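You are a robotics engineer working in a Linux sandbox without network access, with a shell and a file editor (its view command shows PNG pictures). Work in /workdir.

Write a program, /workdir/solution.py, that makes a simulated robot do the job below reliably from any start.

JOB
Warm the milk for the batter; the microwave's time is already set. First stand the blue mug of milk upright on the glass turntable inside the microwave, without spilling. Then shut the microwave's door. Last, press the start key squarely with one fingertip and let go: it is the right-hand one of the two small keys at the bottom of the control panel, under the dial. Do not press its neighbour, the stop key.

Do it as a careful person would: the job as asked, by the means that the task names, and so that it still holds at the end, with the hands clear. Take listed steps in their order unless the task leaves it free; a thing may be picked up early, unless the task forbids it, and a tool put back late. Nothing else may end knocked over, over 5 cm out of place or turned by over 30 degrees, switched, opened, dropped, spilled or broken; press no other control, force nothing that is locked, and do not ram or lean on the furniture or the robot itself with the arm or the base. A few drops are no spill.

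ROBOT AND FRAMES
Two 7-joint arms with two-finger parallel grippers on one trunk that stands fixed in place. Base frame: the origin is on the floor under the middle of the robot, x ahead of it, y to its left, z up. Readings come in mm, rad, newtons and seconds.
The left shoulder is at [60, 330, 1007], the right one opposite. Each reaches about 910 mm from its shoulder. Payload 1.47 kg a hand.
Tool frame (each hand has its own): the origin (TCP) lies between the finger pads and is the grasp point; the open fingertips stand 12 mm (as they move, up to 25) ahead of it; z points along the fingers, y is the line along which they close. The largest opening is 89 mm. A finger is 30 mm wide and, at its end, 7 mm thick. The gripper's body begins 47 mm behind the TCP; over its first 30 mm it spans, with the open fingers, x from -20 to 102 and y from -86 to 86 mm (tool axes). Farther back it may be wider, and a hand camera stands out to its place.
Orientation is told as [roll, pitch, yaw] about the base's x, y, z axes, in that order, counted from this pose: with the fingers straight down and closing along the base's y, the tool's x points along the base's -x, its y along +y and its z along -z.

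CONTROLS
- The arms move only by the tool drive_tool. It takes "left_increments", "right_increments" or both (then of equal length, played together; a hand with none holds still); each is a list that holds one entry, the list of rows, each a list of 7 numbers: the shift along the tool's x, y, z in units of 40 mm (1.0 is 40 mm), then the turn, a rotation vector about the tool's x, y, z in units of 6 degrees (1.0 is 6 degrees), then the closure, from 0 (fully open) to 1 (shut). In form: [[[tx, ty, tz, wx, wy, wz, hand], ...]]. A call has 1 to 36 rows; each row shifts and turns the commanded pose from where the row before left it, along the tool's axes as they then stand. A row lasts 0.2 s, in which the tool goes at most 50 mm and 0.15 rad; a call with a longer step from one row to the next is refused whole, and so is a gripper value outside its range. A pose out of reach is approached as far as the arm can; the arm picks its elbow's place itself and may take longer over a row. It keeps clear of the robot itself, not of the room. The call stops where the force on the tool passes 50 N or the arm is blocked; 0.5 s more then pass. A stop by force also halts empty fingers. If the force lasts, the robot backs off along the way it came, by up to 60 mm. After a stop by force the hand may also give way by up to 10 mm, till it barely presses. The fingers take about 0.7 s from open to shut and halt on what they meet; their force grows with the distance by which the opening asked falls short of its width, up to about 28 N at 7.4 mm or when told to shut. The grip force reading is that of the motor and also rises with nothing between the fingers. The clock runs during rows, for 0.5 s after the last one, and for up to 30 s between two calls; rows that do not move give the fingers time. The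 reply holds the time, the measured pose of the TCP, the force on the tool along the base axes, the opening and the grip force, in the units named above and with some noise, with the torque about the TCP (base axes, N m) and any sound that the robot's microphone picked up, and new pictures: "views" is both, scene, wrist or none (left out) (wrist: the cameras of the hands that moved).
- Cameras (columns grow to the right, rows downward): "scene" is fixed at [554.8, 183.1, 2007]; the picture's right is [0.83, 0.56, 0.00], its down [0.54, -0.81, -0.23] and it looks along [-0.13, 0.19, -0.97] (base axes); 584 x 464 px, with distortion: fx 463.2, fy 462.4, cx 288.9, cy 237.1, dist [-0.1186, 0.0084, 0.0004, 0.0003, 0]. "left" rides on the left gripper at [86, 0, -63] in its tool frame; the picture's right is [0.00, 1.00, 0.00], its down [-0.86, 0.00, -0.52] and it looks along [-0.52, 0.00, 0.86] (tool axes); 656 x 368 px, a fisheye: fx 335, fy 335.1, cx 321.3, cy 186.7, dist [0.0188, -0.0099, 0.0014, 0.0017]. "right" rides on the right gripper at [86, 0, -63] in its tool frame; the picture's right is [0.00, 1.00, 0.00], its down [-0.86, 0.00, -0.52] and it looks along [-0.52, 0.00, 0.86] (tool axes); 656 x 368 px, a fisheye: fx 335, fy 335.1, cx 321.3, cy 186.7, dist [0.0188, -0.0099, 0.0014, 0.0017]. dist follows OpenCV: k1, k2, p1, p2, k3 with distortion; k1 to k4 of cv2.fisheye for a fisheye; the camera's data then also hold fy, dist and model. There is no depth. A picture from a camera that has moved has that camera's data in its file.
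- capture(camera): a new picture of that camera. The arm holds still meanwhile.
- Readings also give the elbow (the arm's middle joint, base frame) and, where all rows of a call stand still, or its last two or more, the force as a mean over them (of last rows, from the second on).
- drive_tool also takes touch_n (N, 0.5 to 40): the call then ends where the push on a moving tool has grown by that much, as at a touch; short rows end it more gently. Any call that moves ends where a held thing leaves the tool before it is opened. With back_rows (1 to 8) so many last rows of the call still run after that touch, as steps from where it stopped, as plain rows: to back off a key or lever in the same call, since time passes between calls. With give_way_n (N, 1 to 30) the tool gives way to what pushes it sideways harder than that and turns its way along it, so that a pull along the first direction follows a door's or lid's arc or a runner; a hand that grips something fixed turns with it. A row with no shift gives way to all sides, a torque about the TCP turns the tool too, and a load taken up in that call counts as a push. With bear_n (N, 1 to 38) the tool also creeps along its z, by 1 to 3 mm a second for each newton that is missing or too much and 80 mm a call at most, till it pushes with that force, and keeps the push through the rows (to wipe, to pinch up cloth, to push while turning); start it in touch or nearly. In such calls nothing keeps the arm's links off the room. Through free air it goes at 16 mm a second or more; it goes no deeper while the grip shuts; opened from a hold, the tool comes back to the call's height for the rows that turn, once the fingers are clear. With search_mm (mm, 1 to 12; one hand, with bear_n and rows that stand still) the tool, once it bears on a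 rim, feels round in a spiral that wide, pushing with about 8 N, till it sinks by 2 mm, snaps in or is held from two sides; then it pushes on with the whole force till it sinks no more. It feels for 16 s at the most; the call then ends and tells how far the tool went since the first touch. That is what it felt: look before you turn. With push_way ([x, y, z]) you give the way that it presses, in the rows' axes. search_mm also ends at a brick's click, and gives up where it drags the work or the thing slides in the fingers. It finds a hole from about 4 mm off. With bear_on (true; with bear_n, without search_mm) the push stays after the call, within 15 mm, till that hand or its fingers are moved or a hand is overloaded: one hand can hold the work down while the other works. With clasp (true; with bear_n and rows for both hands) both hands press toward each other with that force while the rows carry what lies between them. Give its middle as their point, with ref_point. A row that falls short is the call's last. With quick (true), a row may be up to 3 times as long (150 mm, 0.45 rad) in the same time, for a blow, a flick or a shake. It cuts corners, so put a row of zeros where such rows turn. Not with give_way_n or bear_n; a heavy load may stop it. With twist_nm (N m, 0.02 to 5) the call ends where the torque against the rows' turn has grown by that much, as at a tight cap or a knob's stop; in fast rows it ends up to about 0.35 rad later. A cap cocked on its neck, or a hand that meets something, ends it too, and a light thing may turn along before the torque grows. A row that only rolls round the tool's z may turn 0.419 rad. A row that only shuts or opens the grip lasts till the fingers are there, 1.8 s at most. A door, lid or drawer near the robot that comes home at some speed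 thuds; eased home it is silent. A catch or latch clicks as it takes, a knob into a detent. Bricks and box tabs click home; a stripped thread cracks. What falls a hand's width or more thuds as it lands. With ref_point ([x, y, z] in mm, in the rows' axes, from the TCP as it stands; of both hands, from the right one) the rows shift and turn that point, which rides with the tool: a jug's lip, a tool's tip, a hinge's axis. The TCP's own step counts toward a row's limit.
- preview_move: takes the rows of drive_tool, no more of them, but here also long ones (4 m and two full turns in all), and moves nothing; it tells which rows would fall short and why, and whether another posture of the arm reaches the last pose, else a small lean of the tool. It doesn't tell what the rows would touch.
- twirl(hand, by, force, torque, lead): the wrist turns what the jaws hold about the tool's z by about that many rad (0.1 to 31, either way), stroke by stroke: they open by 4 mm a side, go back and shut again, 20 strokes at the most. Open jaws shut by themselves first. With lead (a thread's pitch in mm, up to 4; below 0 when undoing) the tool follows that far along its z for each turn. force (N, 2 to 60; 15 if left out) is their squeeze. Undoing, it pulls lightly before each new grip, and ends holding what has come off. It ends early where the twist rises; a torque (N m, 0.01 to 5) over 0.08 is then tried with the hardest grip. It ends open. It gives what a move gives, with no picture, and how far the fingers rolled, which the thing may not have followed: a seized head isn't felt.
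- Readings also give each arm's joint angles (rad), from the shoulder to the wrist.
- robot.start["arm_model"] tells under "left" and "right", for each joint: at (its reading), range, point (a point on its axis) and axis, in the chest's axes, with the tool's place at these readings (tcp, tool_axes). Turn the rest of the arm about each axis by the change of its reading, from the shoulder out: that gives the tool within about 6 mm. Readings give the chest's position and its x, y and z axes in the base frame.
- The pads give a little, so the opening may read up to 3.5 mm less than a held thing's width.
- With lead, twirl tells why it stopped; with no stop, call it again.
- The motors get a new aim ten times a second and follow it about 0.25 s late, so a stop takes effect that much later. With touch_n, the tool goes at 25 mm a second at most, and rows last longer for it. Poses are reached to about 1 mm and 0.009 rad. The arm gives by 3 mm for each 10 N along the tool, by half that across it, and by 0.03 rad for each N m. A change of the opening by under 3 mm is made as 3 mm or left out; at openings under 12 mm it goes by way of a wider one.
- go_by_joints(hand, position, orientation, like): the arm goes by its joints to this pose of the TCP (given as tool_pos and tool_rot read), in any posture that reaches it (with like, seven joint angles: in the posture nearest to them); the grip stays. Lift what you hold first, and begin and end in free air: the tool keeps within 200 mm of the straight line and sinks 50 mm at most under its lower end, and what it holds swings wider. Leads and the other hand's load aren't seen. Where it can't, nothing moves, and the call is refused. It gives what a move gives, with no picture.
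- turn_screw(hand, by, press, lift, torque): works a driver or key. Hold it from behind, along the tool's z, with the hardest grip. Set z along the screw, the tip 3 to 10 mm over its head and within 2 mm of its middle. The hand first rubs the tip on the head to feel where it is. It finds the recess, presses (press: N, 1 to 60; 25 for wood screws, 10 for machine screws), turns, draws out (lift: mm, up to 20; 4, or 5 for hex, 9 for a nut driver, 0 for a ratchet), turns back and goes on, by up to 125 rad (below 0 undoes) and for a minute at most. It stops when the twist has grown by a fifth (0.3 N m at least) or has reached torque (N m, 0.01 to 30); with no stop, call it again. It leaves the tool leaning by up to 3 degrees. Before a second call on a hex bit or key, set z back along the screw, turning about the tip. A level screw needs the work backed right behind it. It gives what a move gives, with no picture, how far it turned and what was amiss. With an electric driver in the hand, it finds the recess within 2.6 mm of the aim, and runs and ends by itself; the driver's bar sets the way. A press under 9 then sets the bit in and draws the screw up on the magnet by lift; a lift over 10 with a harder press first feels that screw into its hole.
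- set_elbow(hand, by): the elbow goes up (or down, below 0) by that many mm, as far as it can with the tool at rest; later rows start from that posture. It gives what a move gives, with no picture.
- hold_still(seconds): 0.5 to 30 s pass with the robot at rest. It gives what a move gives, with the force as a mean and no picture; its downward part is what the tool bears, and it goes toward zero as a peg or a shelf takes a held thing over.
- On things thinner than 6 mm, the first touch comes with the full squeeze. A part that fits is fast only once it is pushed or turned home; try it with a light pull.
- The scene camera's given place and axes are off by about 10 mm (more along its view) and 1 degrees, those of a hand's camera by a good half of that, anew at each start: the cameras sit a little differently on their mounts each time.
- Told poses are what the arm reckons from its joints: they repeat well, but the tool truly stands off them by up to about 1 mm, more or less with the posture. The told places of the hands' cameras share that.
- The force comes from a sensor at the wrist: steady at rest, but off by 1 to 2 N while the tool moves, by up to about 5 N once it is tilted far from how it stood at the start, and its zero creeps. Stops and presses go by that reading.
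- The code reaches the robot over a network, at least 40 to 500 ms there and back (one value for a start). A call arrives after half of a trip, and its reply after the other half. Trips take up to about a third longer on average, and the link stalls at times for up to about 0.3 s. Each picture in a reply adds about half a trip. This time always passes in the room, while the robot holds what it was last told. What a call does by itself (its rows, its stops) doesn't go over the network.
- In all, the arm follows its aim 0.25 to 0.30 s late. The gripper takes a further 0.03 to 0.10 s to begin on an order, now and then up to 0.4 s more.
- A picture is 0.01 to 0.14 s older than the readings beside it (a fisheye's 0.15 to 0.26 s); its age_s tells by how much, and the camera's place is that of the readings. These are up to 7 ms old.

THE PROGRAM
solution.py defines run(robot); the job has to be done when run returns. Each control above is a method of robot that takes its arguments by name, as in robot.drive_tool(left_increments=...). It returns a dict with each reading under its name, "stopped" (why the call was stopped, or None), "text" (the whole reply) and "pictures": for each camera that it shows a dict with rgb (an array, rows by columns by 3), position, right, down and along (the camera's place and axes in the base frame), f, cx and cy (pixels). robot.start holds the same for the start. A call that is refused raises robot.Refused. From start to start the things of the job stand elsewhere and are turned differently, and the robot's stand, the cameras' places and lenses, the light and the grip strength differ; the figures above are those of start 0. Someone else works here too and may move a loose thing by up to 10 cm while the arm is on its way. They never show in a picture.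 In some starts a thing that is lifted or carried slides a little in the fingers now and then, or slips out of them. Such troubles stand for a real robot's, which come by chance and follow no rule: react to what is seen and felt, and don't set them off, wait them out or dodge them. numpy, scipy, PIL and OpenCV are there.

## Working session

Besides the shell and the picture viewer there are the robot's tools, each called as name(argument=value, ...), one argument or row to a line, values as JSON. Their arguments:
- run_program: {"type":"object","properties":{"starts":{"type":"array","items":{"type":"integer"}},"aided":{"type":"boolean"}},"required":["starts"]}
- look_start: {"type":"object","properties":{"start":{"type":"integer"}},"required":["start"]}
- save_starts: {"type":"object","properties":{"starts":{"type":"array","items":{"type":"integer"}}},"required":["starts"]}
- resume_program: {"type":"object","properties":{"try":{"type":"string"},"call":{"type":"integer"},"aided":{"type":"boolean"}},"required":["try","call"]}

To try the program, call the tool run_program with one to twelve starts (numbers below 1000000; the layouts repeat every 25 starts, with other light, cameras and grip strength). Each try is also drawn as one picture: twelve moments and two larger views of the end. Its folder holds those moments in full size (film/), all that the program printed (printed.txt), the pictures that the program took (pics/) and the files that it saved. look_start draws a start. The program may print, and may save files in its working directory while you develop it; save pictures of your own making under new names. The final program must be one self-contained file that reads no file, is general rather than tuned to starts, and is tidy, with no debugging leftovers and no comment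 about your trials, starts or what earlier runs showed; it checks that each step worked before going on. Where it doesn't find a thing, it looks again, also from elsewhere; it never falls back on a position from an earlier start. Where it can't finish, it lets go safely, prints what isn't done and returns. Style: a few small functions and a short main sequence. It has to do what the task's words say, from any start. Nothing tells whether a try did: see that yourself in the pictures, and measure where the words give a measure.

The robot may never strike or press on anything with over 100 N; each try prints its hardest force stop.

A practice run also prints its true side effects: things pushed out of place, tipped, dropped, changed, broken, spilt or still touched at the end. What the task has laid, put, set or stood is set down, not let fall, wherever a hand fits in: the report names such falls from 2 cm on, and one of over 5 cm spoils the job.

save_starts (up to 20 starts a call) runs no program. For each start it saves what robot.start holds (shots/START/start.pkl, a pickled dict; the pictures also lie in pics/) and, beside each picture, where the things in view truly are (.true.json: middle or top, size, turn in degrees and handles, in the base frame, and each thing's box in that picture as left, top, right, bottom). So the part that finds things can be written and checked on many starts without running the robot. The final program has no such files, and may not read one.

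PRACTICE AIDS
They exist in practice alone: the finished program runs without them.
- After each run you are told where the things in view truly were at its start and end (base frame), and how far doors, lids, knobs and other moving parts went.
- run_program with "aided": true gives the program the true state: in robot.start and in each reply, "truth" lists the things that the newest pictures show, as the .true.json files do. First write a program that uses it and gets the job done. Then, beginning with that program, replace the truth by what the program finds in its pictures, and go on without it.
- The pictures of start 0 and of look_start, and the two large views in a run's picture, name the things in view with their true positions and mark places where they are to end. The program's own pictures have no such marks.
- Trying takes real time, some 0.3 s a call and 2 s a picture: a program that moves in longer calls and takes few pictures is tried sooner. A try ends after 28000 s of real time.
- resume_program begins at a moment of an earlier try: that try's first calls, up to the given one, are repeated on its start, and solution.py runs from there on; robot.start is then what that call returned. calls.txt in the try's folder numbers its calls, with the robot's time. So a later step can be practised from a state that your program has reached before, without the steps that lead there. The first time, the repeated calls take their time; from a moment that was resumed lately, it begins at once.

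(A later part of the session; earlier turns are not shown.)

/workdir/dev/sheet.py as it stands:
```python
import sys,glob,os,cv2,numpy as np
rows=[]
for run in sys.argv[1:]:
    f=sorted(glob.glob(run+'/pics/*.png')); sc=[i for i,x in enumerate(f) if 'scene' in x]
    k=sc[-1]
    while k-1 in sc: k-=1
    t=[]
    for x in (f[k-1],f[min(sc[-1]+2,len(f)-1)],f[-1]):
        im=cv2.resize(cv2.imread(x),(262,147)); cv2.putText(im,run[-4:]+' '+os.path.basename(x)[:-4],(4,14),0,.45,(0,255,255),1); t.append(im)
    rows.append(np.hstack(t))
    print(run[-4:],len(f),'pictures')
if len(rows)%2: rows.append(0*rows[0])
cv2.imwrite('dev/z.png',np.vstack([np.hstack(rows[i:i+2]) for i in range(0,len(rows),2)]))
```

run_program(
  starts=[9012,9013,9014,9015,9016,9017,9018,9019,9020,9021,9022,9023],
  aided=false,
)

```text
start 9012: the program ran to its end; ended at 410 s after 165 calls; force stops 0; side effects: none; picture: runs/053_start9012/film.png
truly, at the start (base frame, mm): mug middle [506.0, -306.0, 957.0], turned 54.0 degrees; microwave plate top [898.0, -272.0, 962.0], turned -128.0 degrees; microwave door middle [732.0, 133.0, 1061.0], turned to 100.0 degrees (shut 0.0, open 100.0); microwave start button middle [584.0, -352.0, 959.0], slid to -0.0 (shut 0.0, open 2.0); microwave stop button middle [611.0, -318.0, 959.0], slid to -0.0 (shut 0.0, open 2.0); microwave time dial middle [590.0, -329.0, 1067.0], turned to 30.0 degrees (shut 0.0, open 330.0)
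truly, at the end (base frame, mm): mug middle [900.0, -257.0, 1009.0], turned 46.0 degrees; microwave door middle [762.0, -153.0, 1061.0], turned to -0.0 degrees (shut 0.0, open 100.0); microwave start button middle [584.0, -352.0, 959.0], slid to -0.0 (shut 0.0, open 2.0); microwave stop button middle [611.0, -318.0, 959.0], slid to -0.0 (shut 0.0, open 2.0); microwave time dial middle [590.0, -329.0, 1067.0], turned to 30.0 degrees (shut 0.0, open 330.0); microwave turntable middle [898.0, -272.0, 958.0], turned to 398.0 degrees (shut 0.0, open 90.0); stand mixer beater middle [510.0, -637.0, 1036.0], turned to -0.0 degrees (shut 0.0, open 180.0); mixer bowl middle [498.0, -651.0, 1026.0], turned -128.0 degrees
truly, parts that move: microwave door turns from 0 (shut) to 100 (open) degrees: 100 at the start, -0 to 100 on the way, -0 at the end; microwave start button slides from 0 (shut) to 2 (open) mm: -0 at the start, -0 to 2 on the way, -0 at the end; microwave stop button slides from 0 (shut) to 2 (open) mm: -0 at the start, -0 to -0 on the way, -0 at the end; microwave time dial turns from 0 (shut) to 330 (open) degrees: 30 at the start, 30 to 30 on the way, 30 at the end; stand mixer beater turns from 0 (shut) to 180 (open) degrees: -0 at the start, -0 to -0 on the way, -0 at the end; microwave turntable turns from 0 (shut) to 90 (open) degrees: 0 at the start, 0 to 398 on the way, 398 at the end; stand mixer head turns from 0 (shut) to 50 (open) degrees: -0 at the start, -0 to -0 on the way, -0 at the end; top kitchen unit drawer slides from 0 (shut) to 475 (open) mm: 0 at the start, 0 to 0 on the way, 0 at the end

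start 9013: the program ran to its end; ended at 293 s after 120 calls; force stops 0; side effects: none; picture: runs/053_start9013/film.png
truly, at the start (base frame, mm): mug middle [676.0, -133.0, 957.0], turned 6.0 degrees; microwave plate top [947.0, 136.0, 962.0], turned -87.0 degrees; microwave door middle [555.0, 330.0, 1061.0], turned to 100.0 degrees (shut 0.0, open 100.0); microwave stop button middle [761.0, -88.0, 959.0], slid to -0.0 (shut 0.0, open 2.0)
truly, at the end (base frame, mm): mug middle [933.0, 132.0, 1009.0], turned 70.0 degrees; microwave door middle [766.0, 135.0, 1061.0], turned to -0.0 degrees (shut 0.0, open 100.0); microwave start button middle [764.0, -132.0, 959.0], slid to -0.0 (shut 0.0, open 2.0); microwave stop button middle [761.0, -88.0, 959.0], slid to -0.0 (shut 0.0, open 2.0); microwave time dial middle [754.0, -110.0, 1067.0], turned to 30.0 degrees (shut 0.0, open 330.0); stand mixer beater middle [896.0, -394.0, 1036.0], turned to -0.0 degrees (shut 0.0, open 180.0); microwave turntable middle [947.0, 136.0, 958.0], turned to 402.9 degrees (shut 0.0, open 90.0); mixer bowl middle [897.0, -413.0, 1026.0], turned -87.0 degrees
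truly, parts that move: microwave door turns from 0 (shut) to 100 (open) degrees: 100 at the start, -0 to 100 on the way, -0 at the end; microwave stop button slides from 0 (shut) to 2 (open) mm: -0 at the start, -0 to -0 on the way, -0 at the end; microwave time dial turns from 0 (shut) to 330 (open) degrees: 30 at the start, 30 to 30 on the way, 30 at the end; microwave start button slides from 0 (shut) to 2 (open) mm: -0 at the start, -0 to 1.3 on the way, -0 at the end; stand mixer beater turns from 0 (shut) to 180 (open) degrees: -0 at the start, -0 to -0 on the way, -0 at the end; microwave turntable turns from 0 (shut) to 90 (open) degrees: 0 at the start, 0 to 402.9 on the way, 402.9 at the end; top kitchen unit drawer slides from 0 (shut) to 475 (open) mm: 0 at the start, 0 to 0 on the way, 0 at the end; stand mixer head turns from 0 (shut) to 50 (open) degrees: -0 at the start, -0 to -0 on the way, -0 at the end

start 9014: the program ran to its end; ended at 421 s after 144 calls; force stops 0; side effects: none; picture: runs/053_start9014/film.png
truly, at the start (base frame, mm): mug middle [408.0, -545.0, 957.0], turned 116.0 degrees; microwave plate top [714.0, -636.0, 962.0], turned -141.0 degrees; microwave door middle [637.0, -206.0, 1061.0], turned to 100.0 degrees (shut 0.0, open 100.0); microwave start button middle [389.0, -648.0, 959.0], slid to -0.0 (shut 0.0, open 2.0); microwave stop button middle [423.0, -620.0, 959.0], slid to -0.0 (shut 0.0, open 2.0); microwave time dial middle [401.0, -627.0, 1067.0], turned to 30.0 degrees (shut 0.0, open 330.0)
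truly, at the end (base frame, mm): mug middle [702.0, -631.0, 1009.0], turned 106.0 degrees; microwave plate top [714.0, -636.0, 962.0], turned -25.0 degrees; microwave door middle [606.0, -491.0, 1061.0], turned to -0.0 degrees (shut 0.0, open 100.0); microwave start button middle [389.0, -648.0, 959.0], slid to -0.0 (shut 0.0, open 2.0); microwave stop button middle [423.0, -620.0, 959.0], slid to -0.0 (shut 0.0, open 2.0); microwave time dial middle [401.0, -627.0, 1067.0], turned to 30.0 degrees (shut 0.0, open 330.0); stand mixer beater middle [256.0, -911.0, 1036.0], turned to -0.0 degrees (shut 0.0, open 180.0); mixer bowl middle [242.0, -922.0, 1026.0], turned -141.0 degrees; stand mixer head middle [308.0, -973.0, 1196.0], turned to -0.0 degrees (shut 0.0, open 50.0); stand mixer middle [301.0, -965.0, 1022.0], turned -141.0 degrees
truly, parts that move: microwave door turns from 0 (shut) to 100 (open) degrees: 100 at the start, -0 to 100 on the way, -0 at the end; microwave start button slides from 0 (shut) to 2 (open) mm: -0 at the start, -0 to 1 on the way, -0 at the end; microwave stop button slides from 0 (shut) to 2 (open) mm: -0 at the start, -0 to -0 on the way, -0 at the end; microwave time dial turns from 0 (shut) to 330 (open) degrees: 30 at the start, 30 to 30 on the way, 30 at the end; microwave turntable turns from 0 (shut) to 90 (open) degrees: 0 at the start, -0.1 to 197.2 on the way, 197.2 at the end; stand mixer beater turns from 0 (shut) to 180 (open) degrees: -0 at the start, -0 to -0 on the way, -0 at the end; stand mixer head turns from 0 (shut) to 50 (open) degrees: -0 at the start, -0 to -0 on the way, -0 at the end; top kitchen unit drawer slides from 0 (shut) to 475 (open) mm: 0 at the start, 0 to 0 on the way, 0 at the end

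start 9015: the program ran to its end; ended at 337 s after 143 calls; force stops 0; side effects: none; picture: runs/053_start9015/film.png
truly, at the start (base frame, mm): mug middle [372.0, -508.0, 957.0], turned 17.0 degrees; microwave plate top [761.0, -523.0, 962.0], turned -135.0 degrees; microwave door middle [640.0, -103.0, 1061.0], turned to 100.0 degrees (shut 0.0, open 100.0); microwave start button middle [439.0, -568.0, 959.0], slid to -0.0 (shut 0.0, open 2.0); microwave stop button middle [470.0, -537.0, 959.0], slid to -0.0 (shut 0.0, open 2.0); microwave time dial middle [448.0, -546.0, 1067.0], turned to 30.0 degrees (shut 0.0, open 330.0)
truly, at the end (base frame, mm): mug middle [780.0, -518.0, 1009.0], turned 30.0 degrees; microwave plate top [761.0, -523.0, 962.0], turned -88.0 degrees; microwave door middle [638.0, -390.0, 1061.0], turned to -0.0 degrees (shut 0.0, open 100.0); microwave start button middle [439.0, -568.0, 959.0], slid to -0.0 (shut 0.0, open 2.0); microwave stop button middle [470.0, -537.0, 959.0], slid to -0.0 (shut 0.0, open 2.0); microwave time dial middle [448.0, -546.0, 1067.0], turned to 30.0 degrees (shut 0.0, open 330.0); stand mixer beater middle [334.0, -843.0, 1036.0], turned to -0.0 degrees (shut 0.0, open 180.0); mixer bowl middle [321.0, -856.0, 1026.0], turned -135.0 degrees; microwave turntable middle [761.0, -523.0, 958.0], turned to 406.2 degrees (shut 0.0, open 90.0); stand mixer head middle [391.0, -900.0, 1196.0], turned to -0.0 degrees (shut 0.0, open 50.0)
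truly, parts that move: microwave door turns from 0 (shut) to 100 (open) degrees: 100 at the start, -0 to 100 on the way, -0 at the end; microwave start button slides from 0 (shut) to 2 (open) mm: -0 at the start, -0 to 1.7 on the way, -0 at the end; microwave stop button slides from 0 (shut) to 2 (open) mm: -0 at the start, -0 to -0 on the way, -0 at the end; microwave time dial turns from 0 (shut) to 330 (open) degrees: 30 at the start, 30 to 30 on the way, 30 at the end; stand mixer head turns from 0 (shut) to 50 (open) degrees: -0 at the start, -0 to -0 on the way, -0 at the end; stand mixer beater turns from 0 (shut) to 180 (open) degrees: -0 at the start, -0 to -0 on the way, -0 at the end; top kitchen unit drawer slides from 0 (shut) to 475 (open) mm: 0 at the start, 0 to 0 on the way, 0 at the end; microwave turntable turns from 0 (shut) to 90 (open) degrees: 0 at the start, 0 to 406.2 on the way, 406.2 at the end

start 9016: the program ran to its end; ended at 368 s after 158 calls; force stops 0; side effects: none; picture: runs/053_start9016/film.png
truly, at the start (base frame, mm): mug middle [200.0, -753.0, 957.0], turned 48.0 degrees; microwave plate top [687.0, -701.0, 962.0], turned -141.0 degrees; microwave door middle [615.0, -270.0, 1061.0], turned to 100.0 degrees (shut 0.0, open 100.0); microwave start button middle [362.0, -709.0, 959.0], slid to -0.0 (shut 0.0, open 2.0); microwave stop button middle [397.0, -682.0, 959.0], slid to -0.0 (shut 0.0, open 2.0); microwave time dial middle [374.0, -688.0, 1067.0], turned to 30.0 degrees (shut 0.0, open 330.0)
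truly, at the end (base frame, mm): mug middle [702.0, -685.0, 1009.0], turned 10.0 degrees; microwave plate top [687.0, -701.0, 962.0], turned -131.0 degrees; microwave door middle [581.0, -555.0, 1061.0], turned to -0.0 degrees (shut 0.0, open 100.0); microwave start button middle [362.0, -709.0, 959.0], slid to -0.0 (shut 0.0, open 2.0); microwave stop button middle [397.0, -682.0, 959.0], slid to -0.0 (shut 0.0, open 2.0); microwave time dial middle [374.0, -688.0, 1067.0], turned to 30.0 degrees (shut 0.0, open 330.0); stand mixer beater middle [227.0, -970.0, 1036.0], turned to -0.0 degrees (shut 0.0, open 180.0); mixer bowl middle [212.0, -982.0, 1026.0], turned -141.0 degrees; stand mixer head middle [277.0, -1033.0, 1196.0], turned to -0.0 degrees (shut 0.0, open 50.0); microwave turntable middle [687.0, -701.0, 958.0], turned to 370.6 degrees (shut 0.0, open 90.0); stand mixer middle [270.0, -1025.0, 1022.0], turned -141.0 degrees
truly, parts that move: microwave door turns from 0 (shut) to 100 (open) degrees: 100 at the start, -0 to 100 on the way, -0 at the end; microwave start button slides from 0 (shut) to 2 (open) mm: -0 at the start, -0 to 1.8 on the way, -0 at the end; microwave stop button slides from 0 (shut) to 2 (open) mm: -0 at the start, -0 to -0 on the way, -0 at the end; microwave time dial turns from 0 (shut) to 330 (open) degrees: 30 at the start, 30 to 30 on the way, 30 at the end; stand mixer head turns from 0 (shut) to 50 (open) degrees: -0 at the start, -0 to -0 on the way, -0 at the end; stand mixer beater turns from 0 (shut) to 180 (open) degrees: -0 at the start, -0 to -0 on the way, -0 at the end; top kitchen unit drawer slides from 0 (shut) to 475 (open) mm: 0 at the start, 0 to 0 on the way, 0 at the end; second kitchen unit drawer slides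 from 0 (shut) to 475 (open) mm: 0 at the start, 0 to 0 on the way, 0 at the end

start 9017: the program ran to its end; ended at 225 s after 115 calls; force stops 0; side effects: none; picture: runs/053_start9017/film.png
truly, at the start (base frame, mm): mug middle [417.0, 90.0, 957.0], turned 63.0 degrees; microwave plate top [672.0, 254.0, 962.0], turned -87.0 degrees; microwave door middle [282.0, 450.0, 1061.0], turned to 100.0 degrees (shut 0.0, open 100.0); microwave start button middle [488.0, -13.0, 959.0], slid to -0.0 (shut 0.0, open 2.0); microwave stop button middle [486.0, 31.0, 959.0], slid to -0.0 (shut 0.0, open 2.0); microwave time dial middle [478.0, 9.0, 1067.0], turned to 30.0 degrees (shut 0.0, open 330.0)
truly, at the end (base frame, mm): mug middle [677.0, 270.0, 1009.0], turned 56.0 degrees; microwave plate top [672.0, 254.0, 962.0], turned -87.0 degrees; microwave door middle [282.0, 450.0, 1061.0], turned to 100.0 degrees (shut 0.0, open 100.0); microwave start button middle [488.0, -13.0, 959.0], slid to -0.0 (shut 0.0, open 2.0); microwave stop button middle [486.0, 31.0, 959.0], slid to -0.0 (shut 0.0, open 2.0); microwave time dial middle [478.0, 9.0, 1067.0], turned to 30.0 degrees (shut 0.0, open 330.0); microwave turntable middle [672.0, 254.0, 958.0], turned to 0.0 degrees (shut 0.0, open 90.0)
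truly, parts that move: microwave door turns from 0 (shut) to 100 (open) degrees: 100 at the start, 100 to 100 on the way, 100 at the end; microwave start button slides from 0 (shut) to 2 (open) mm: -0 at the start, -0 to -0 on the way, -0 at the end; microwave stop button slides from 0 (shut) to 2 (open) mm: -0 at the start, -0 to -0 on the way, -0 at the end; microwave time dial turns from 0 (shut) to 330 (open) degrees: 30 at the start, 30 to 30 on the way, 30 at the end; stand mixer head turns from 0 (shut) to 50 (open) degrees: -0 at the start, -0 to -0 on the way, -0 at the end; stand mixer beater turns from 0 (shut) to 180 (open) degrees: -0 at the start, -0 to -0 on the way, -0 at the end; microwave turntable turns from 0 (shut) to 90 (open) degrees: 0 at the start, 0 to 0 on the way, 0 at the end
Not done: shutting the door, pressing the start key; the robot's shoulder stands in the door's swing.

start 9018: the program ran to its end; ended at 368 s after 152 calls; force stops 0; side effects: none; picture: runs/053_start9018/film.png
truly, at the start (base frame, mm): mug middle [725.0, -248.0, 957.0], turned -159.0 degrees; microwave plate top [940.0, 212.0, 962.0], turned -84.0 degrees; microwave door middle [537.0, 382.0, 1061.0], turned to 100.0 degrees (shut 0.0, open 100.0); microwave start button middle [773.0, -66.0, 959.0], slid to -0.0 (shut 0.0, open 2.0); microwave stop button middle [768.0, -22.0, 959.0], slid to -0.0 (shut 0.0, open 2.0)
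truly, at the end (base frame, mm): mug middle [957.0, 206.0, 1009.0], turned -25.0 degrees; microwave door middle [760.0, 201.0, 1061.0], turned to -0.0 degrees (shut 0.0, open 100.0); microwave start button middle [773.0, -66.0, 959.0], slid to -0.0 (shut 0.0, open 2.0); microwave stop button middle [768.0, -22.0, 959.0], slid to -0.0 (shut 0.0, open 2.0); microwave time dial middle [762.0, -45.0, 1067.0], turned to 30.0 degrees (shut 0.0, open 330.0); stand mixer beater middle [921.0, -321.0, 1036.0], turned to -0.0 degrees (shut 0.0, open 180.0); mixer bowl middle [923.0, -339.0, 1026.0], turned -84.0 degrees; stand mixer head middle [1001.0, -312.0, 1196.0], turned to -0.0 degrees (shut 0.0, open 50.0)
truly, parts that move: microwave door turns from 0 (shut) to 100 (open) degrees: 100 at the start, -0 to 100 on the way, -0 at the end; microwave start button slides from 0 (shut) to 2 (open) mm: -0 at the start, -0 to 2 on the way, -0 at the end; microwave stop button slides from 0 (shut) to 2 (open) mm: -0 at the start, -0 to -0 on the way, -0 at the end; microwave time dial turns from 0 (shut) to 330 (open) degrees: 30 at the start, 30 to 30 on the way, 30 at the end; stand mixer beater turns from 0 (shut) to 180 (open) degrees: -0 at the start, -0 to -0 on the way, -0 at the end; stand mixer head turns from 0 (shut) to 50 (open) degrees: -0 at the start, -0 to -0 on the way, -0 at the end; top kitchen unit drawer slides from 0 (shut) to 475 (open) mm: 0 at the start, 0 to 0 on the way, 0 at the end; stand mixer speed dial turns from 0 (shut) to 120 (open) degrees: 0 at the start, 0 to 0 on the way, 0 at the end

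start 9019: the program ran to its end; ended at 390 s after 157 calls; force stops 0; side effects: none; picture: runs/053_start9019/film.png
truly, at the start (base frame, mm): mug middle [487.0, 69.0, 957.0], turned 148.0 degrees; microwave plate top [775.0, 174.0, 962.0], turned -94.0 degrees; microwave door middle [410.0, 415.0, 1061.0], turned to 100.0 degrees (shut 0.0, open 100.0); microwave start button middle [560.0, -69.0, 959.0], slid to -0.0 (shut 0.0, open 2.0); microwave stop button middle [563.0, -25.0, 959.0], slid to -0.0 (shut 0.0, open 2.0); microwave time dial middle [553.0, -46.0, 1067.0], turned to 30.0 degrees (shut 0.0, open 330.0)
truly, at the end (base frame, mm): mug middle [784.0, 189.0, 1009.0], turned 21.0 degrees; microwave door middle [596.0, 196.0, 1061.0], turned to -0.0 degrees (shut 0.0, open 100.0); microwave start button middle [560.0, -69.0, 959.0], slid to -0.0 (shut 0.0, open 2.0); microwave stop button middle [563.0, -25.0, 959.0], slid to -0.0 (shut 0.0, open 2.0); microwave time dial middle [553.0, -46.0, 1067.0], turned to 30.0 degrees (shut 0.0, open 330.0); microwave turntable middle [775.0, 174.0, 958.0], turned to 406.3 degrees (shut 0.0, open 90.0)
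truly, parts that move: microwave door turns from 0 (shut) to 100 (open) degrees: 100 at the start, -0 to 100 on the way, -0 at the end; microwave start button slides from 0 (shut) to 2 (open) mm: -0 at the start, -0 to 1.6 on the way, -0 at the end; microwave stop button slides from 0 (shut) to 2 (open) mm: -0 at the start, -0 to -0 on the way, -0 at the end; microwave time dial turns from 0 (shut) to 330 (open) degrees: 30 at the start, 30 to 30 on the way, 30 at the end; stand mixer head turns from 0 (shut) to 50 (open) degrees: -0 at the start, -0 to -0 on the way, -0 at the end; stand mixer beater turns from 0 (shut) to 180 (open) degrees: -0 at the start, -0 to -0 on the way, -0 at the end; microwave turntable turns from 0 (shut) to 90 (open) degrees: 0 at the start, 0 to 406.3 on the way, 406.3 at the end; top kitchen unit drawer slides from 0 (shut) to 475 (open) mm: 0 at the start, 0 to 0 on the way, 0 at the end

start 9020: the program ran to its end; ended at 344 s after 143 calls; force stops 0; side effects: none; picture: runs/053_start9020/film.png
truly, at the start (base frame, mm): mug middle [408.0, -610.0, 957.0], turned 47.0 degrees; microwave plate top [790.0, -621.0, 962.0], turned -138.0 degrees; microwave door middle [693.0, -196.0, 1061.0], turned to 100.0 degrees (shut 0.0, open 100.0); microwave start button middle [467.0, -649.0, 959.0], slid to -0.0 (shut 0.0, open 2.0); microwave stop button middle [499.0, -619.0, 959.0], slid to -0.0 (shut 0.0, open 2.0); microwave time dial middle [477.0, -628.0, 1067.0], turned to 30.0 degrees (shut 0.0, open 330.0)
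truly, at the end (base frame, mm): mug middle [803.0, -616.0, 1009.0], turned 41.0 degrees; microwave plate top [790.0, -621.0, 962.0], turned -106.0 degrees; microwave door middle [675.0, -482.0, 1061.0], turned to -0.0 degrees (shut 0.0, open 100.0); microwave start button middle [467.0, -649.0, 959.0], slid to -0.0 (shut 0.0, open 2.0); microwave stop button middle [499.0, -619.0, 959.0], slid to -0.0 (shut 0.0, open 2.0); microwave time dial middle [477.0, -628.0, 1067.0], turned to 30.0 degrees (shut 0.0, open 330.0); stand mixer beater middle [347.0, -918.0, 1036.0], turned to -0.0 degrees (shut 0.0, open 180.0); mixer bowl middle [333.0, -930.0, 1026.0], turned -138.0 degrees; stand mixer head middle [401.0, -977.0, 1196.0], turned to -0.0 degrees (shut 0.0, open 50.0); microwave turntable middle [790.0, -621.0, 958.0], turned to 391.4 degrees (shut 0.0, open 90.0)
truly, parts that move: microwave door turns from 0 (shut) to 100 (open) degrees: 100 at the start, -0 to 100 on the way, -0 at the end; microwave start button slides from 0 (shut) to 2 (open) mm: -0 at the start, -0 to 1.3 on the way, -0 at the end; microwave stop button slides from 0 (shut) to 2 (open) mm: -0 at the start, -0 to -0 on the way, -0 at the end; microwave time dial turns from 0 (shut) to 330 (open) degrees: 30 at the start, 30 to 30 on the way, 30 at the end; stand mixer beater turns from 0 (shut) to 180 (open) degrees: -0 at the start, -0 to -0 on the way, -0 at the end; stand mixer head turns from 0 (shut) to 50 (open) degrees: -0 at the start, -0 to -0 on the way, -0 at the end; top kitchen unit drawer slides from 0 (shut) to 475 (open) mm: 0 at the start, 0 to 0 on the way, 0 at the end; microwave turntable turns from 0 (shut) to 90 (open) degrees: 0 at the start, 0 to 391.4 on the way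, 391.4 at the end

start 9021: the program ran to its end; ended at 390 s after 163 calls; force stops 0; side effects: none; picture: runs/053_start9021/film.png
truly, at the start (base frame, mm): mug middle [736.0, -160.0, 957.0], turned 174.0 degrees; microwave plate top [966.0, 244.0, 962.0], turned -84.0 degrees; microwave door middle [564.0, 415.0, 1061.0], turned to 100.0 degrees (shut 0.0, open 100.0); microwave start button middle [798.0, -34.0, 959.0], slid to -0.0 (shut 0.0, open 2.0); microwave stop button middle [793.0, 10.0, 959.0], slid to -0.0 (shut 0.0, open 2.0)
truly, at the end (base frame, mm): mug middle [970.0, 232.0, 1009.0], turned 2.0 degrees; microwave door middle [786.0, 233.0, 1061.0], turned to -0.0 degrees (shut 0.0, open 100.0); microwave start button middle [798.0, -34.0, 959.0], slid to -0.0 (shut 0.0, open 2.0); microwave stop button middle [793.0, 10.0, 959.0], slid to -0.0 (shut 0.0, open 2.0); microwave time dial middle [787.0, -13.0, 1067.0], turned to 30.0 degrees (shut 0.0, open 330.0); stand mixer beater middle [945.0, -289.0, 1036.0], turned to -0.0 degrees (shut 0.0, open 180.0); mixer bowl middle [947.0, -307.0, 1026.0], turned -84.0 degrees; stand mixer head middle [1025.0, -280.0, 1196.0], turned to -0.0 degrees (shut 0.0, open 50.0)
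truly, parts that move: microwave door turns from 0 (shut) to 100 (open) degrees: 100 at the start, -0 to 100 on the way, -0 at the end; microwave start button slides from 0 (shut) to 2 (open) mm: -0 at the start, -0 to 1.1 on the way, -0 at the end; microwave stop button slides from 0 (shut) to 2 (open) mm: -0 at the start, -0 to -0 on the way, -0 at the end; microwave time dial turns from 0 (shut) to 330 (open) degrees: 30 at the start, 30 to 30 on the way, 30 at the end; stand mixer beater turns from 0 (shut) to 180 (open) degrees: -0 at the start, -0 to -0 on the way, -0 at the end; stand mixer head turns from 0 (shut) to 50 (open) degrees: -0 at the start, -0 to -0 on the way, -0 at the end; top kitchen unit drawer slides from 0 (shut) to 475 (open) mm: 0 at the start, 0 to 0 on the way, 0 at the end; second kitchen unit drawer slides from 0 (shut) to 475 (open) mm: 0 at the start, 0 to 0 on the way, 0 at the end

start 9022: the program ran to its end; ended at 202 s after 101 calls; force stops 0; side effects: none; picture: runs/053_start9022/film.png
truly, at the start (base frame, mm): mug middle [392.0, 1.0, 957.0], turned -62.0 degrees; microwave plate top [643.0, 189.0, 962.0], turned -92.0 degrees; microwave door middle [270.0, 416.0, 1061.0], turned to 100.0 degrees (shut 0.0, open 100.0); microwave start button middle [438.0, -62.0, 959.0], slid to -0.0 (shut 0.0, open 2.0); microwave stop button middle [439.0, -18.0, 959.0], slid to -0.0 (shut 0.0, open 2.0); microwave time dial middle [429.0, -40.0, 1067.0], turned to 30.0 degrees (shut 0.0, open 330.0); stand mixer beater middle [546.0, -336.0, 1036.0], turned to -0.0 degrees (shut 0.0, open 180.0); mixer bowl middle [546.0, -354.0, 1026.0], turned -92.0 degrees; microwave turntable middle [643.0, 189.0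, 958.0], turned to 0.0 degrees (shut 0.0, open 90.0); stand mixer head middle [627.0, -338.0, 1196.0], turned to -0.0 degrees (shut 0.0, open 50.0)
truly, at the end (base frame, mm): mug middle [656.0, 162.0, 1009.0], turned -45.0 degrees; microwave plate top [643.0, 189.0, 962.0], turned -92.0 degrees; microwave door middle [270.0, 416.0, 1061.0], turned to 100.0 degrees (shut 0.0, open 100.0); microwave start button middle [438.0, -62.0, 959.0], slid to -0.0 (shut 0.0, open 2.0); microwave stop button middle [439.0, -18.0, 959.0], slid to -0.0 (shut 0.0, open 2.0); microwave time dial middle [429.0, -40.0, 1067.0], turned to 30.0 degrees (shut 0.0, open 330.0); microwave turntable middle [643.0, 189.0, 958.0], turned to -0.0 degrees (shut 0.0, open 90.0)
truly, parts that move: microwave door turns from 0 (shut) to 100 (open) degrees: 100 at the start, 100 to 100 on the way, 100 at the end; microwave start button slides from 0 (shut) to 2 (open) mm: -0 at the start, -0 to -0 on the way, -0 at the end; microwave stop button slides from 0 (shut) to 2 (open) mm: -0 at the start, -0 to -0 on the way, -0 at the end; microwave time dial turns from 0 (shut) to 330 (open) degrees: 30 at the start, 30 to 30 on the way, 30 at the end; stand mixer beater turns from 0 (shut) to 180 (open) degrees: -0 at the start, -0 to -0 on the way, -0 at the end; microwave turntable turns from 0 (shut) to 90 (open) degrees: 0 at the start, 0 to 0 on the way, -0 at the end; stand mixer head turns from 0 (shut) to 50 (open) degrees: -0 at the start, -0 to -0 on the way, -0 at the end; top kitchen unit drawer slides from 0 (shut) to 475 (open) mm: 0 at the start, 0 to 0 on the way, 0 at the end
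Not done: shutting the door, pressing the start key; the robot's shoulder stands in the door's swing.

start 9023: the program ran to its end; ended at 452 s after 198 calls; force stops 0; side effects: none; picture: runs/053_start9023/film.png
truly, at the start (base frame, mm): mug middle [648.0, -394.0, 957.0], turned -5.0 degrees; microwave plate top [906.0, 152.0, 962.0], turned -90.0 degrees; microwave door middle [525.0, 367.0, 1061.0], turned to 100.0 degrees (shut 0.0, open 100.0); microwave start button middle [709.0, -105.0, 959.0], slid to -0.0 (shut 0.0, open 2.0); microwave stop button middle [709.0, -61.0, 959.0], slid to -0.0 (shut 0.0, open 2.0)
truly, at the end (base frame, mm): mug middle [922.0, 165.0, 1009.0], turned 50.0 degrees; microwave door middle [725.0, 161.0, 1061.0], turned to -0.0 degrees (shut 0.0, open 100.0); microwave start button middle [709.0, -105.0, 959.0], slid to -0.0 (shut 0.0, open 2.0); microwave stop button middle [709.0, -61.0, 959.0], slid to -0.0 (shut 0.0, open 2.0); microwave time dial middle [700.0, -83.0, 1067.0], turned to 30.0 degrees (shut 0.0, open 330.0); microwave turntable middle [906.0, 152.0, 958.0], turned to 420.4 degrees (shut 0.0, open 90.0); stand mixer beater middle [827.0, -375.0, 1036.0], turned to -0.0 degrees (shut 0.0, open 180.0)
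truly, parts that move: microwave door turns from 0 (shut) to 100 (open) degrees: 100 at the start, -0 to 100 on the way, -0 at the end; microwave start button slides from 0 (shut) to 2 (open) mm: -0 at the start, -0 to 1.5 on the way, -0 at the end; microwave stop button slides from 0 (shut) to 2 (open) mm: -0 at the start, -0 to -0 on the way, -0 at the end; microwave time dial turns from 0 (shut) to 330 (open) degrees: 30 at the start, 30 to 30 on the way, 30 at the end; stand mixer beater turns from 0 (shut) to 180 (open) degrees: -0 at the start, -0 to -0 on the way, -0 at the end; stand mixer head turns from 0 (shut) to 50 (open) degrees: -0 at the start, -0 to -0 on the way, -0 at the end; top kitchen unit drawer slides from 0 (shut) to 475 (open) mm: 0 at the start, 0 to 0 on the way, 0 at the end; second kitchen unit drawer slides from 0 (shut) to 475 (open) mm: 0 at the start, 0 to 0 on the way, 0 at the end
```

```bash
cd /workdir && OMP_NUM_THREADS=1 python3 dev/sheet.py runs/053_*
```

```text
9012 17 pictures
9013 16 pictures
9014 17 pictures
9015 15 pictures
9016 17 pictures
9017 14 pictures
9018 17 pictures
9019 17 pictures
9020 15 pictures
9021 17 pictures
9022 10 pictures
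9023 21 pictures
```

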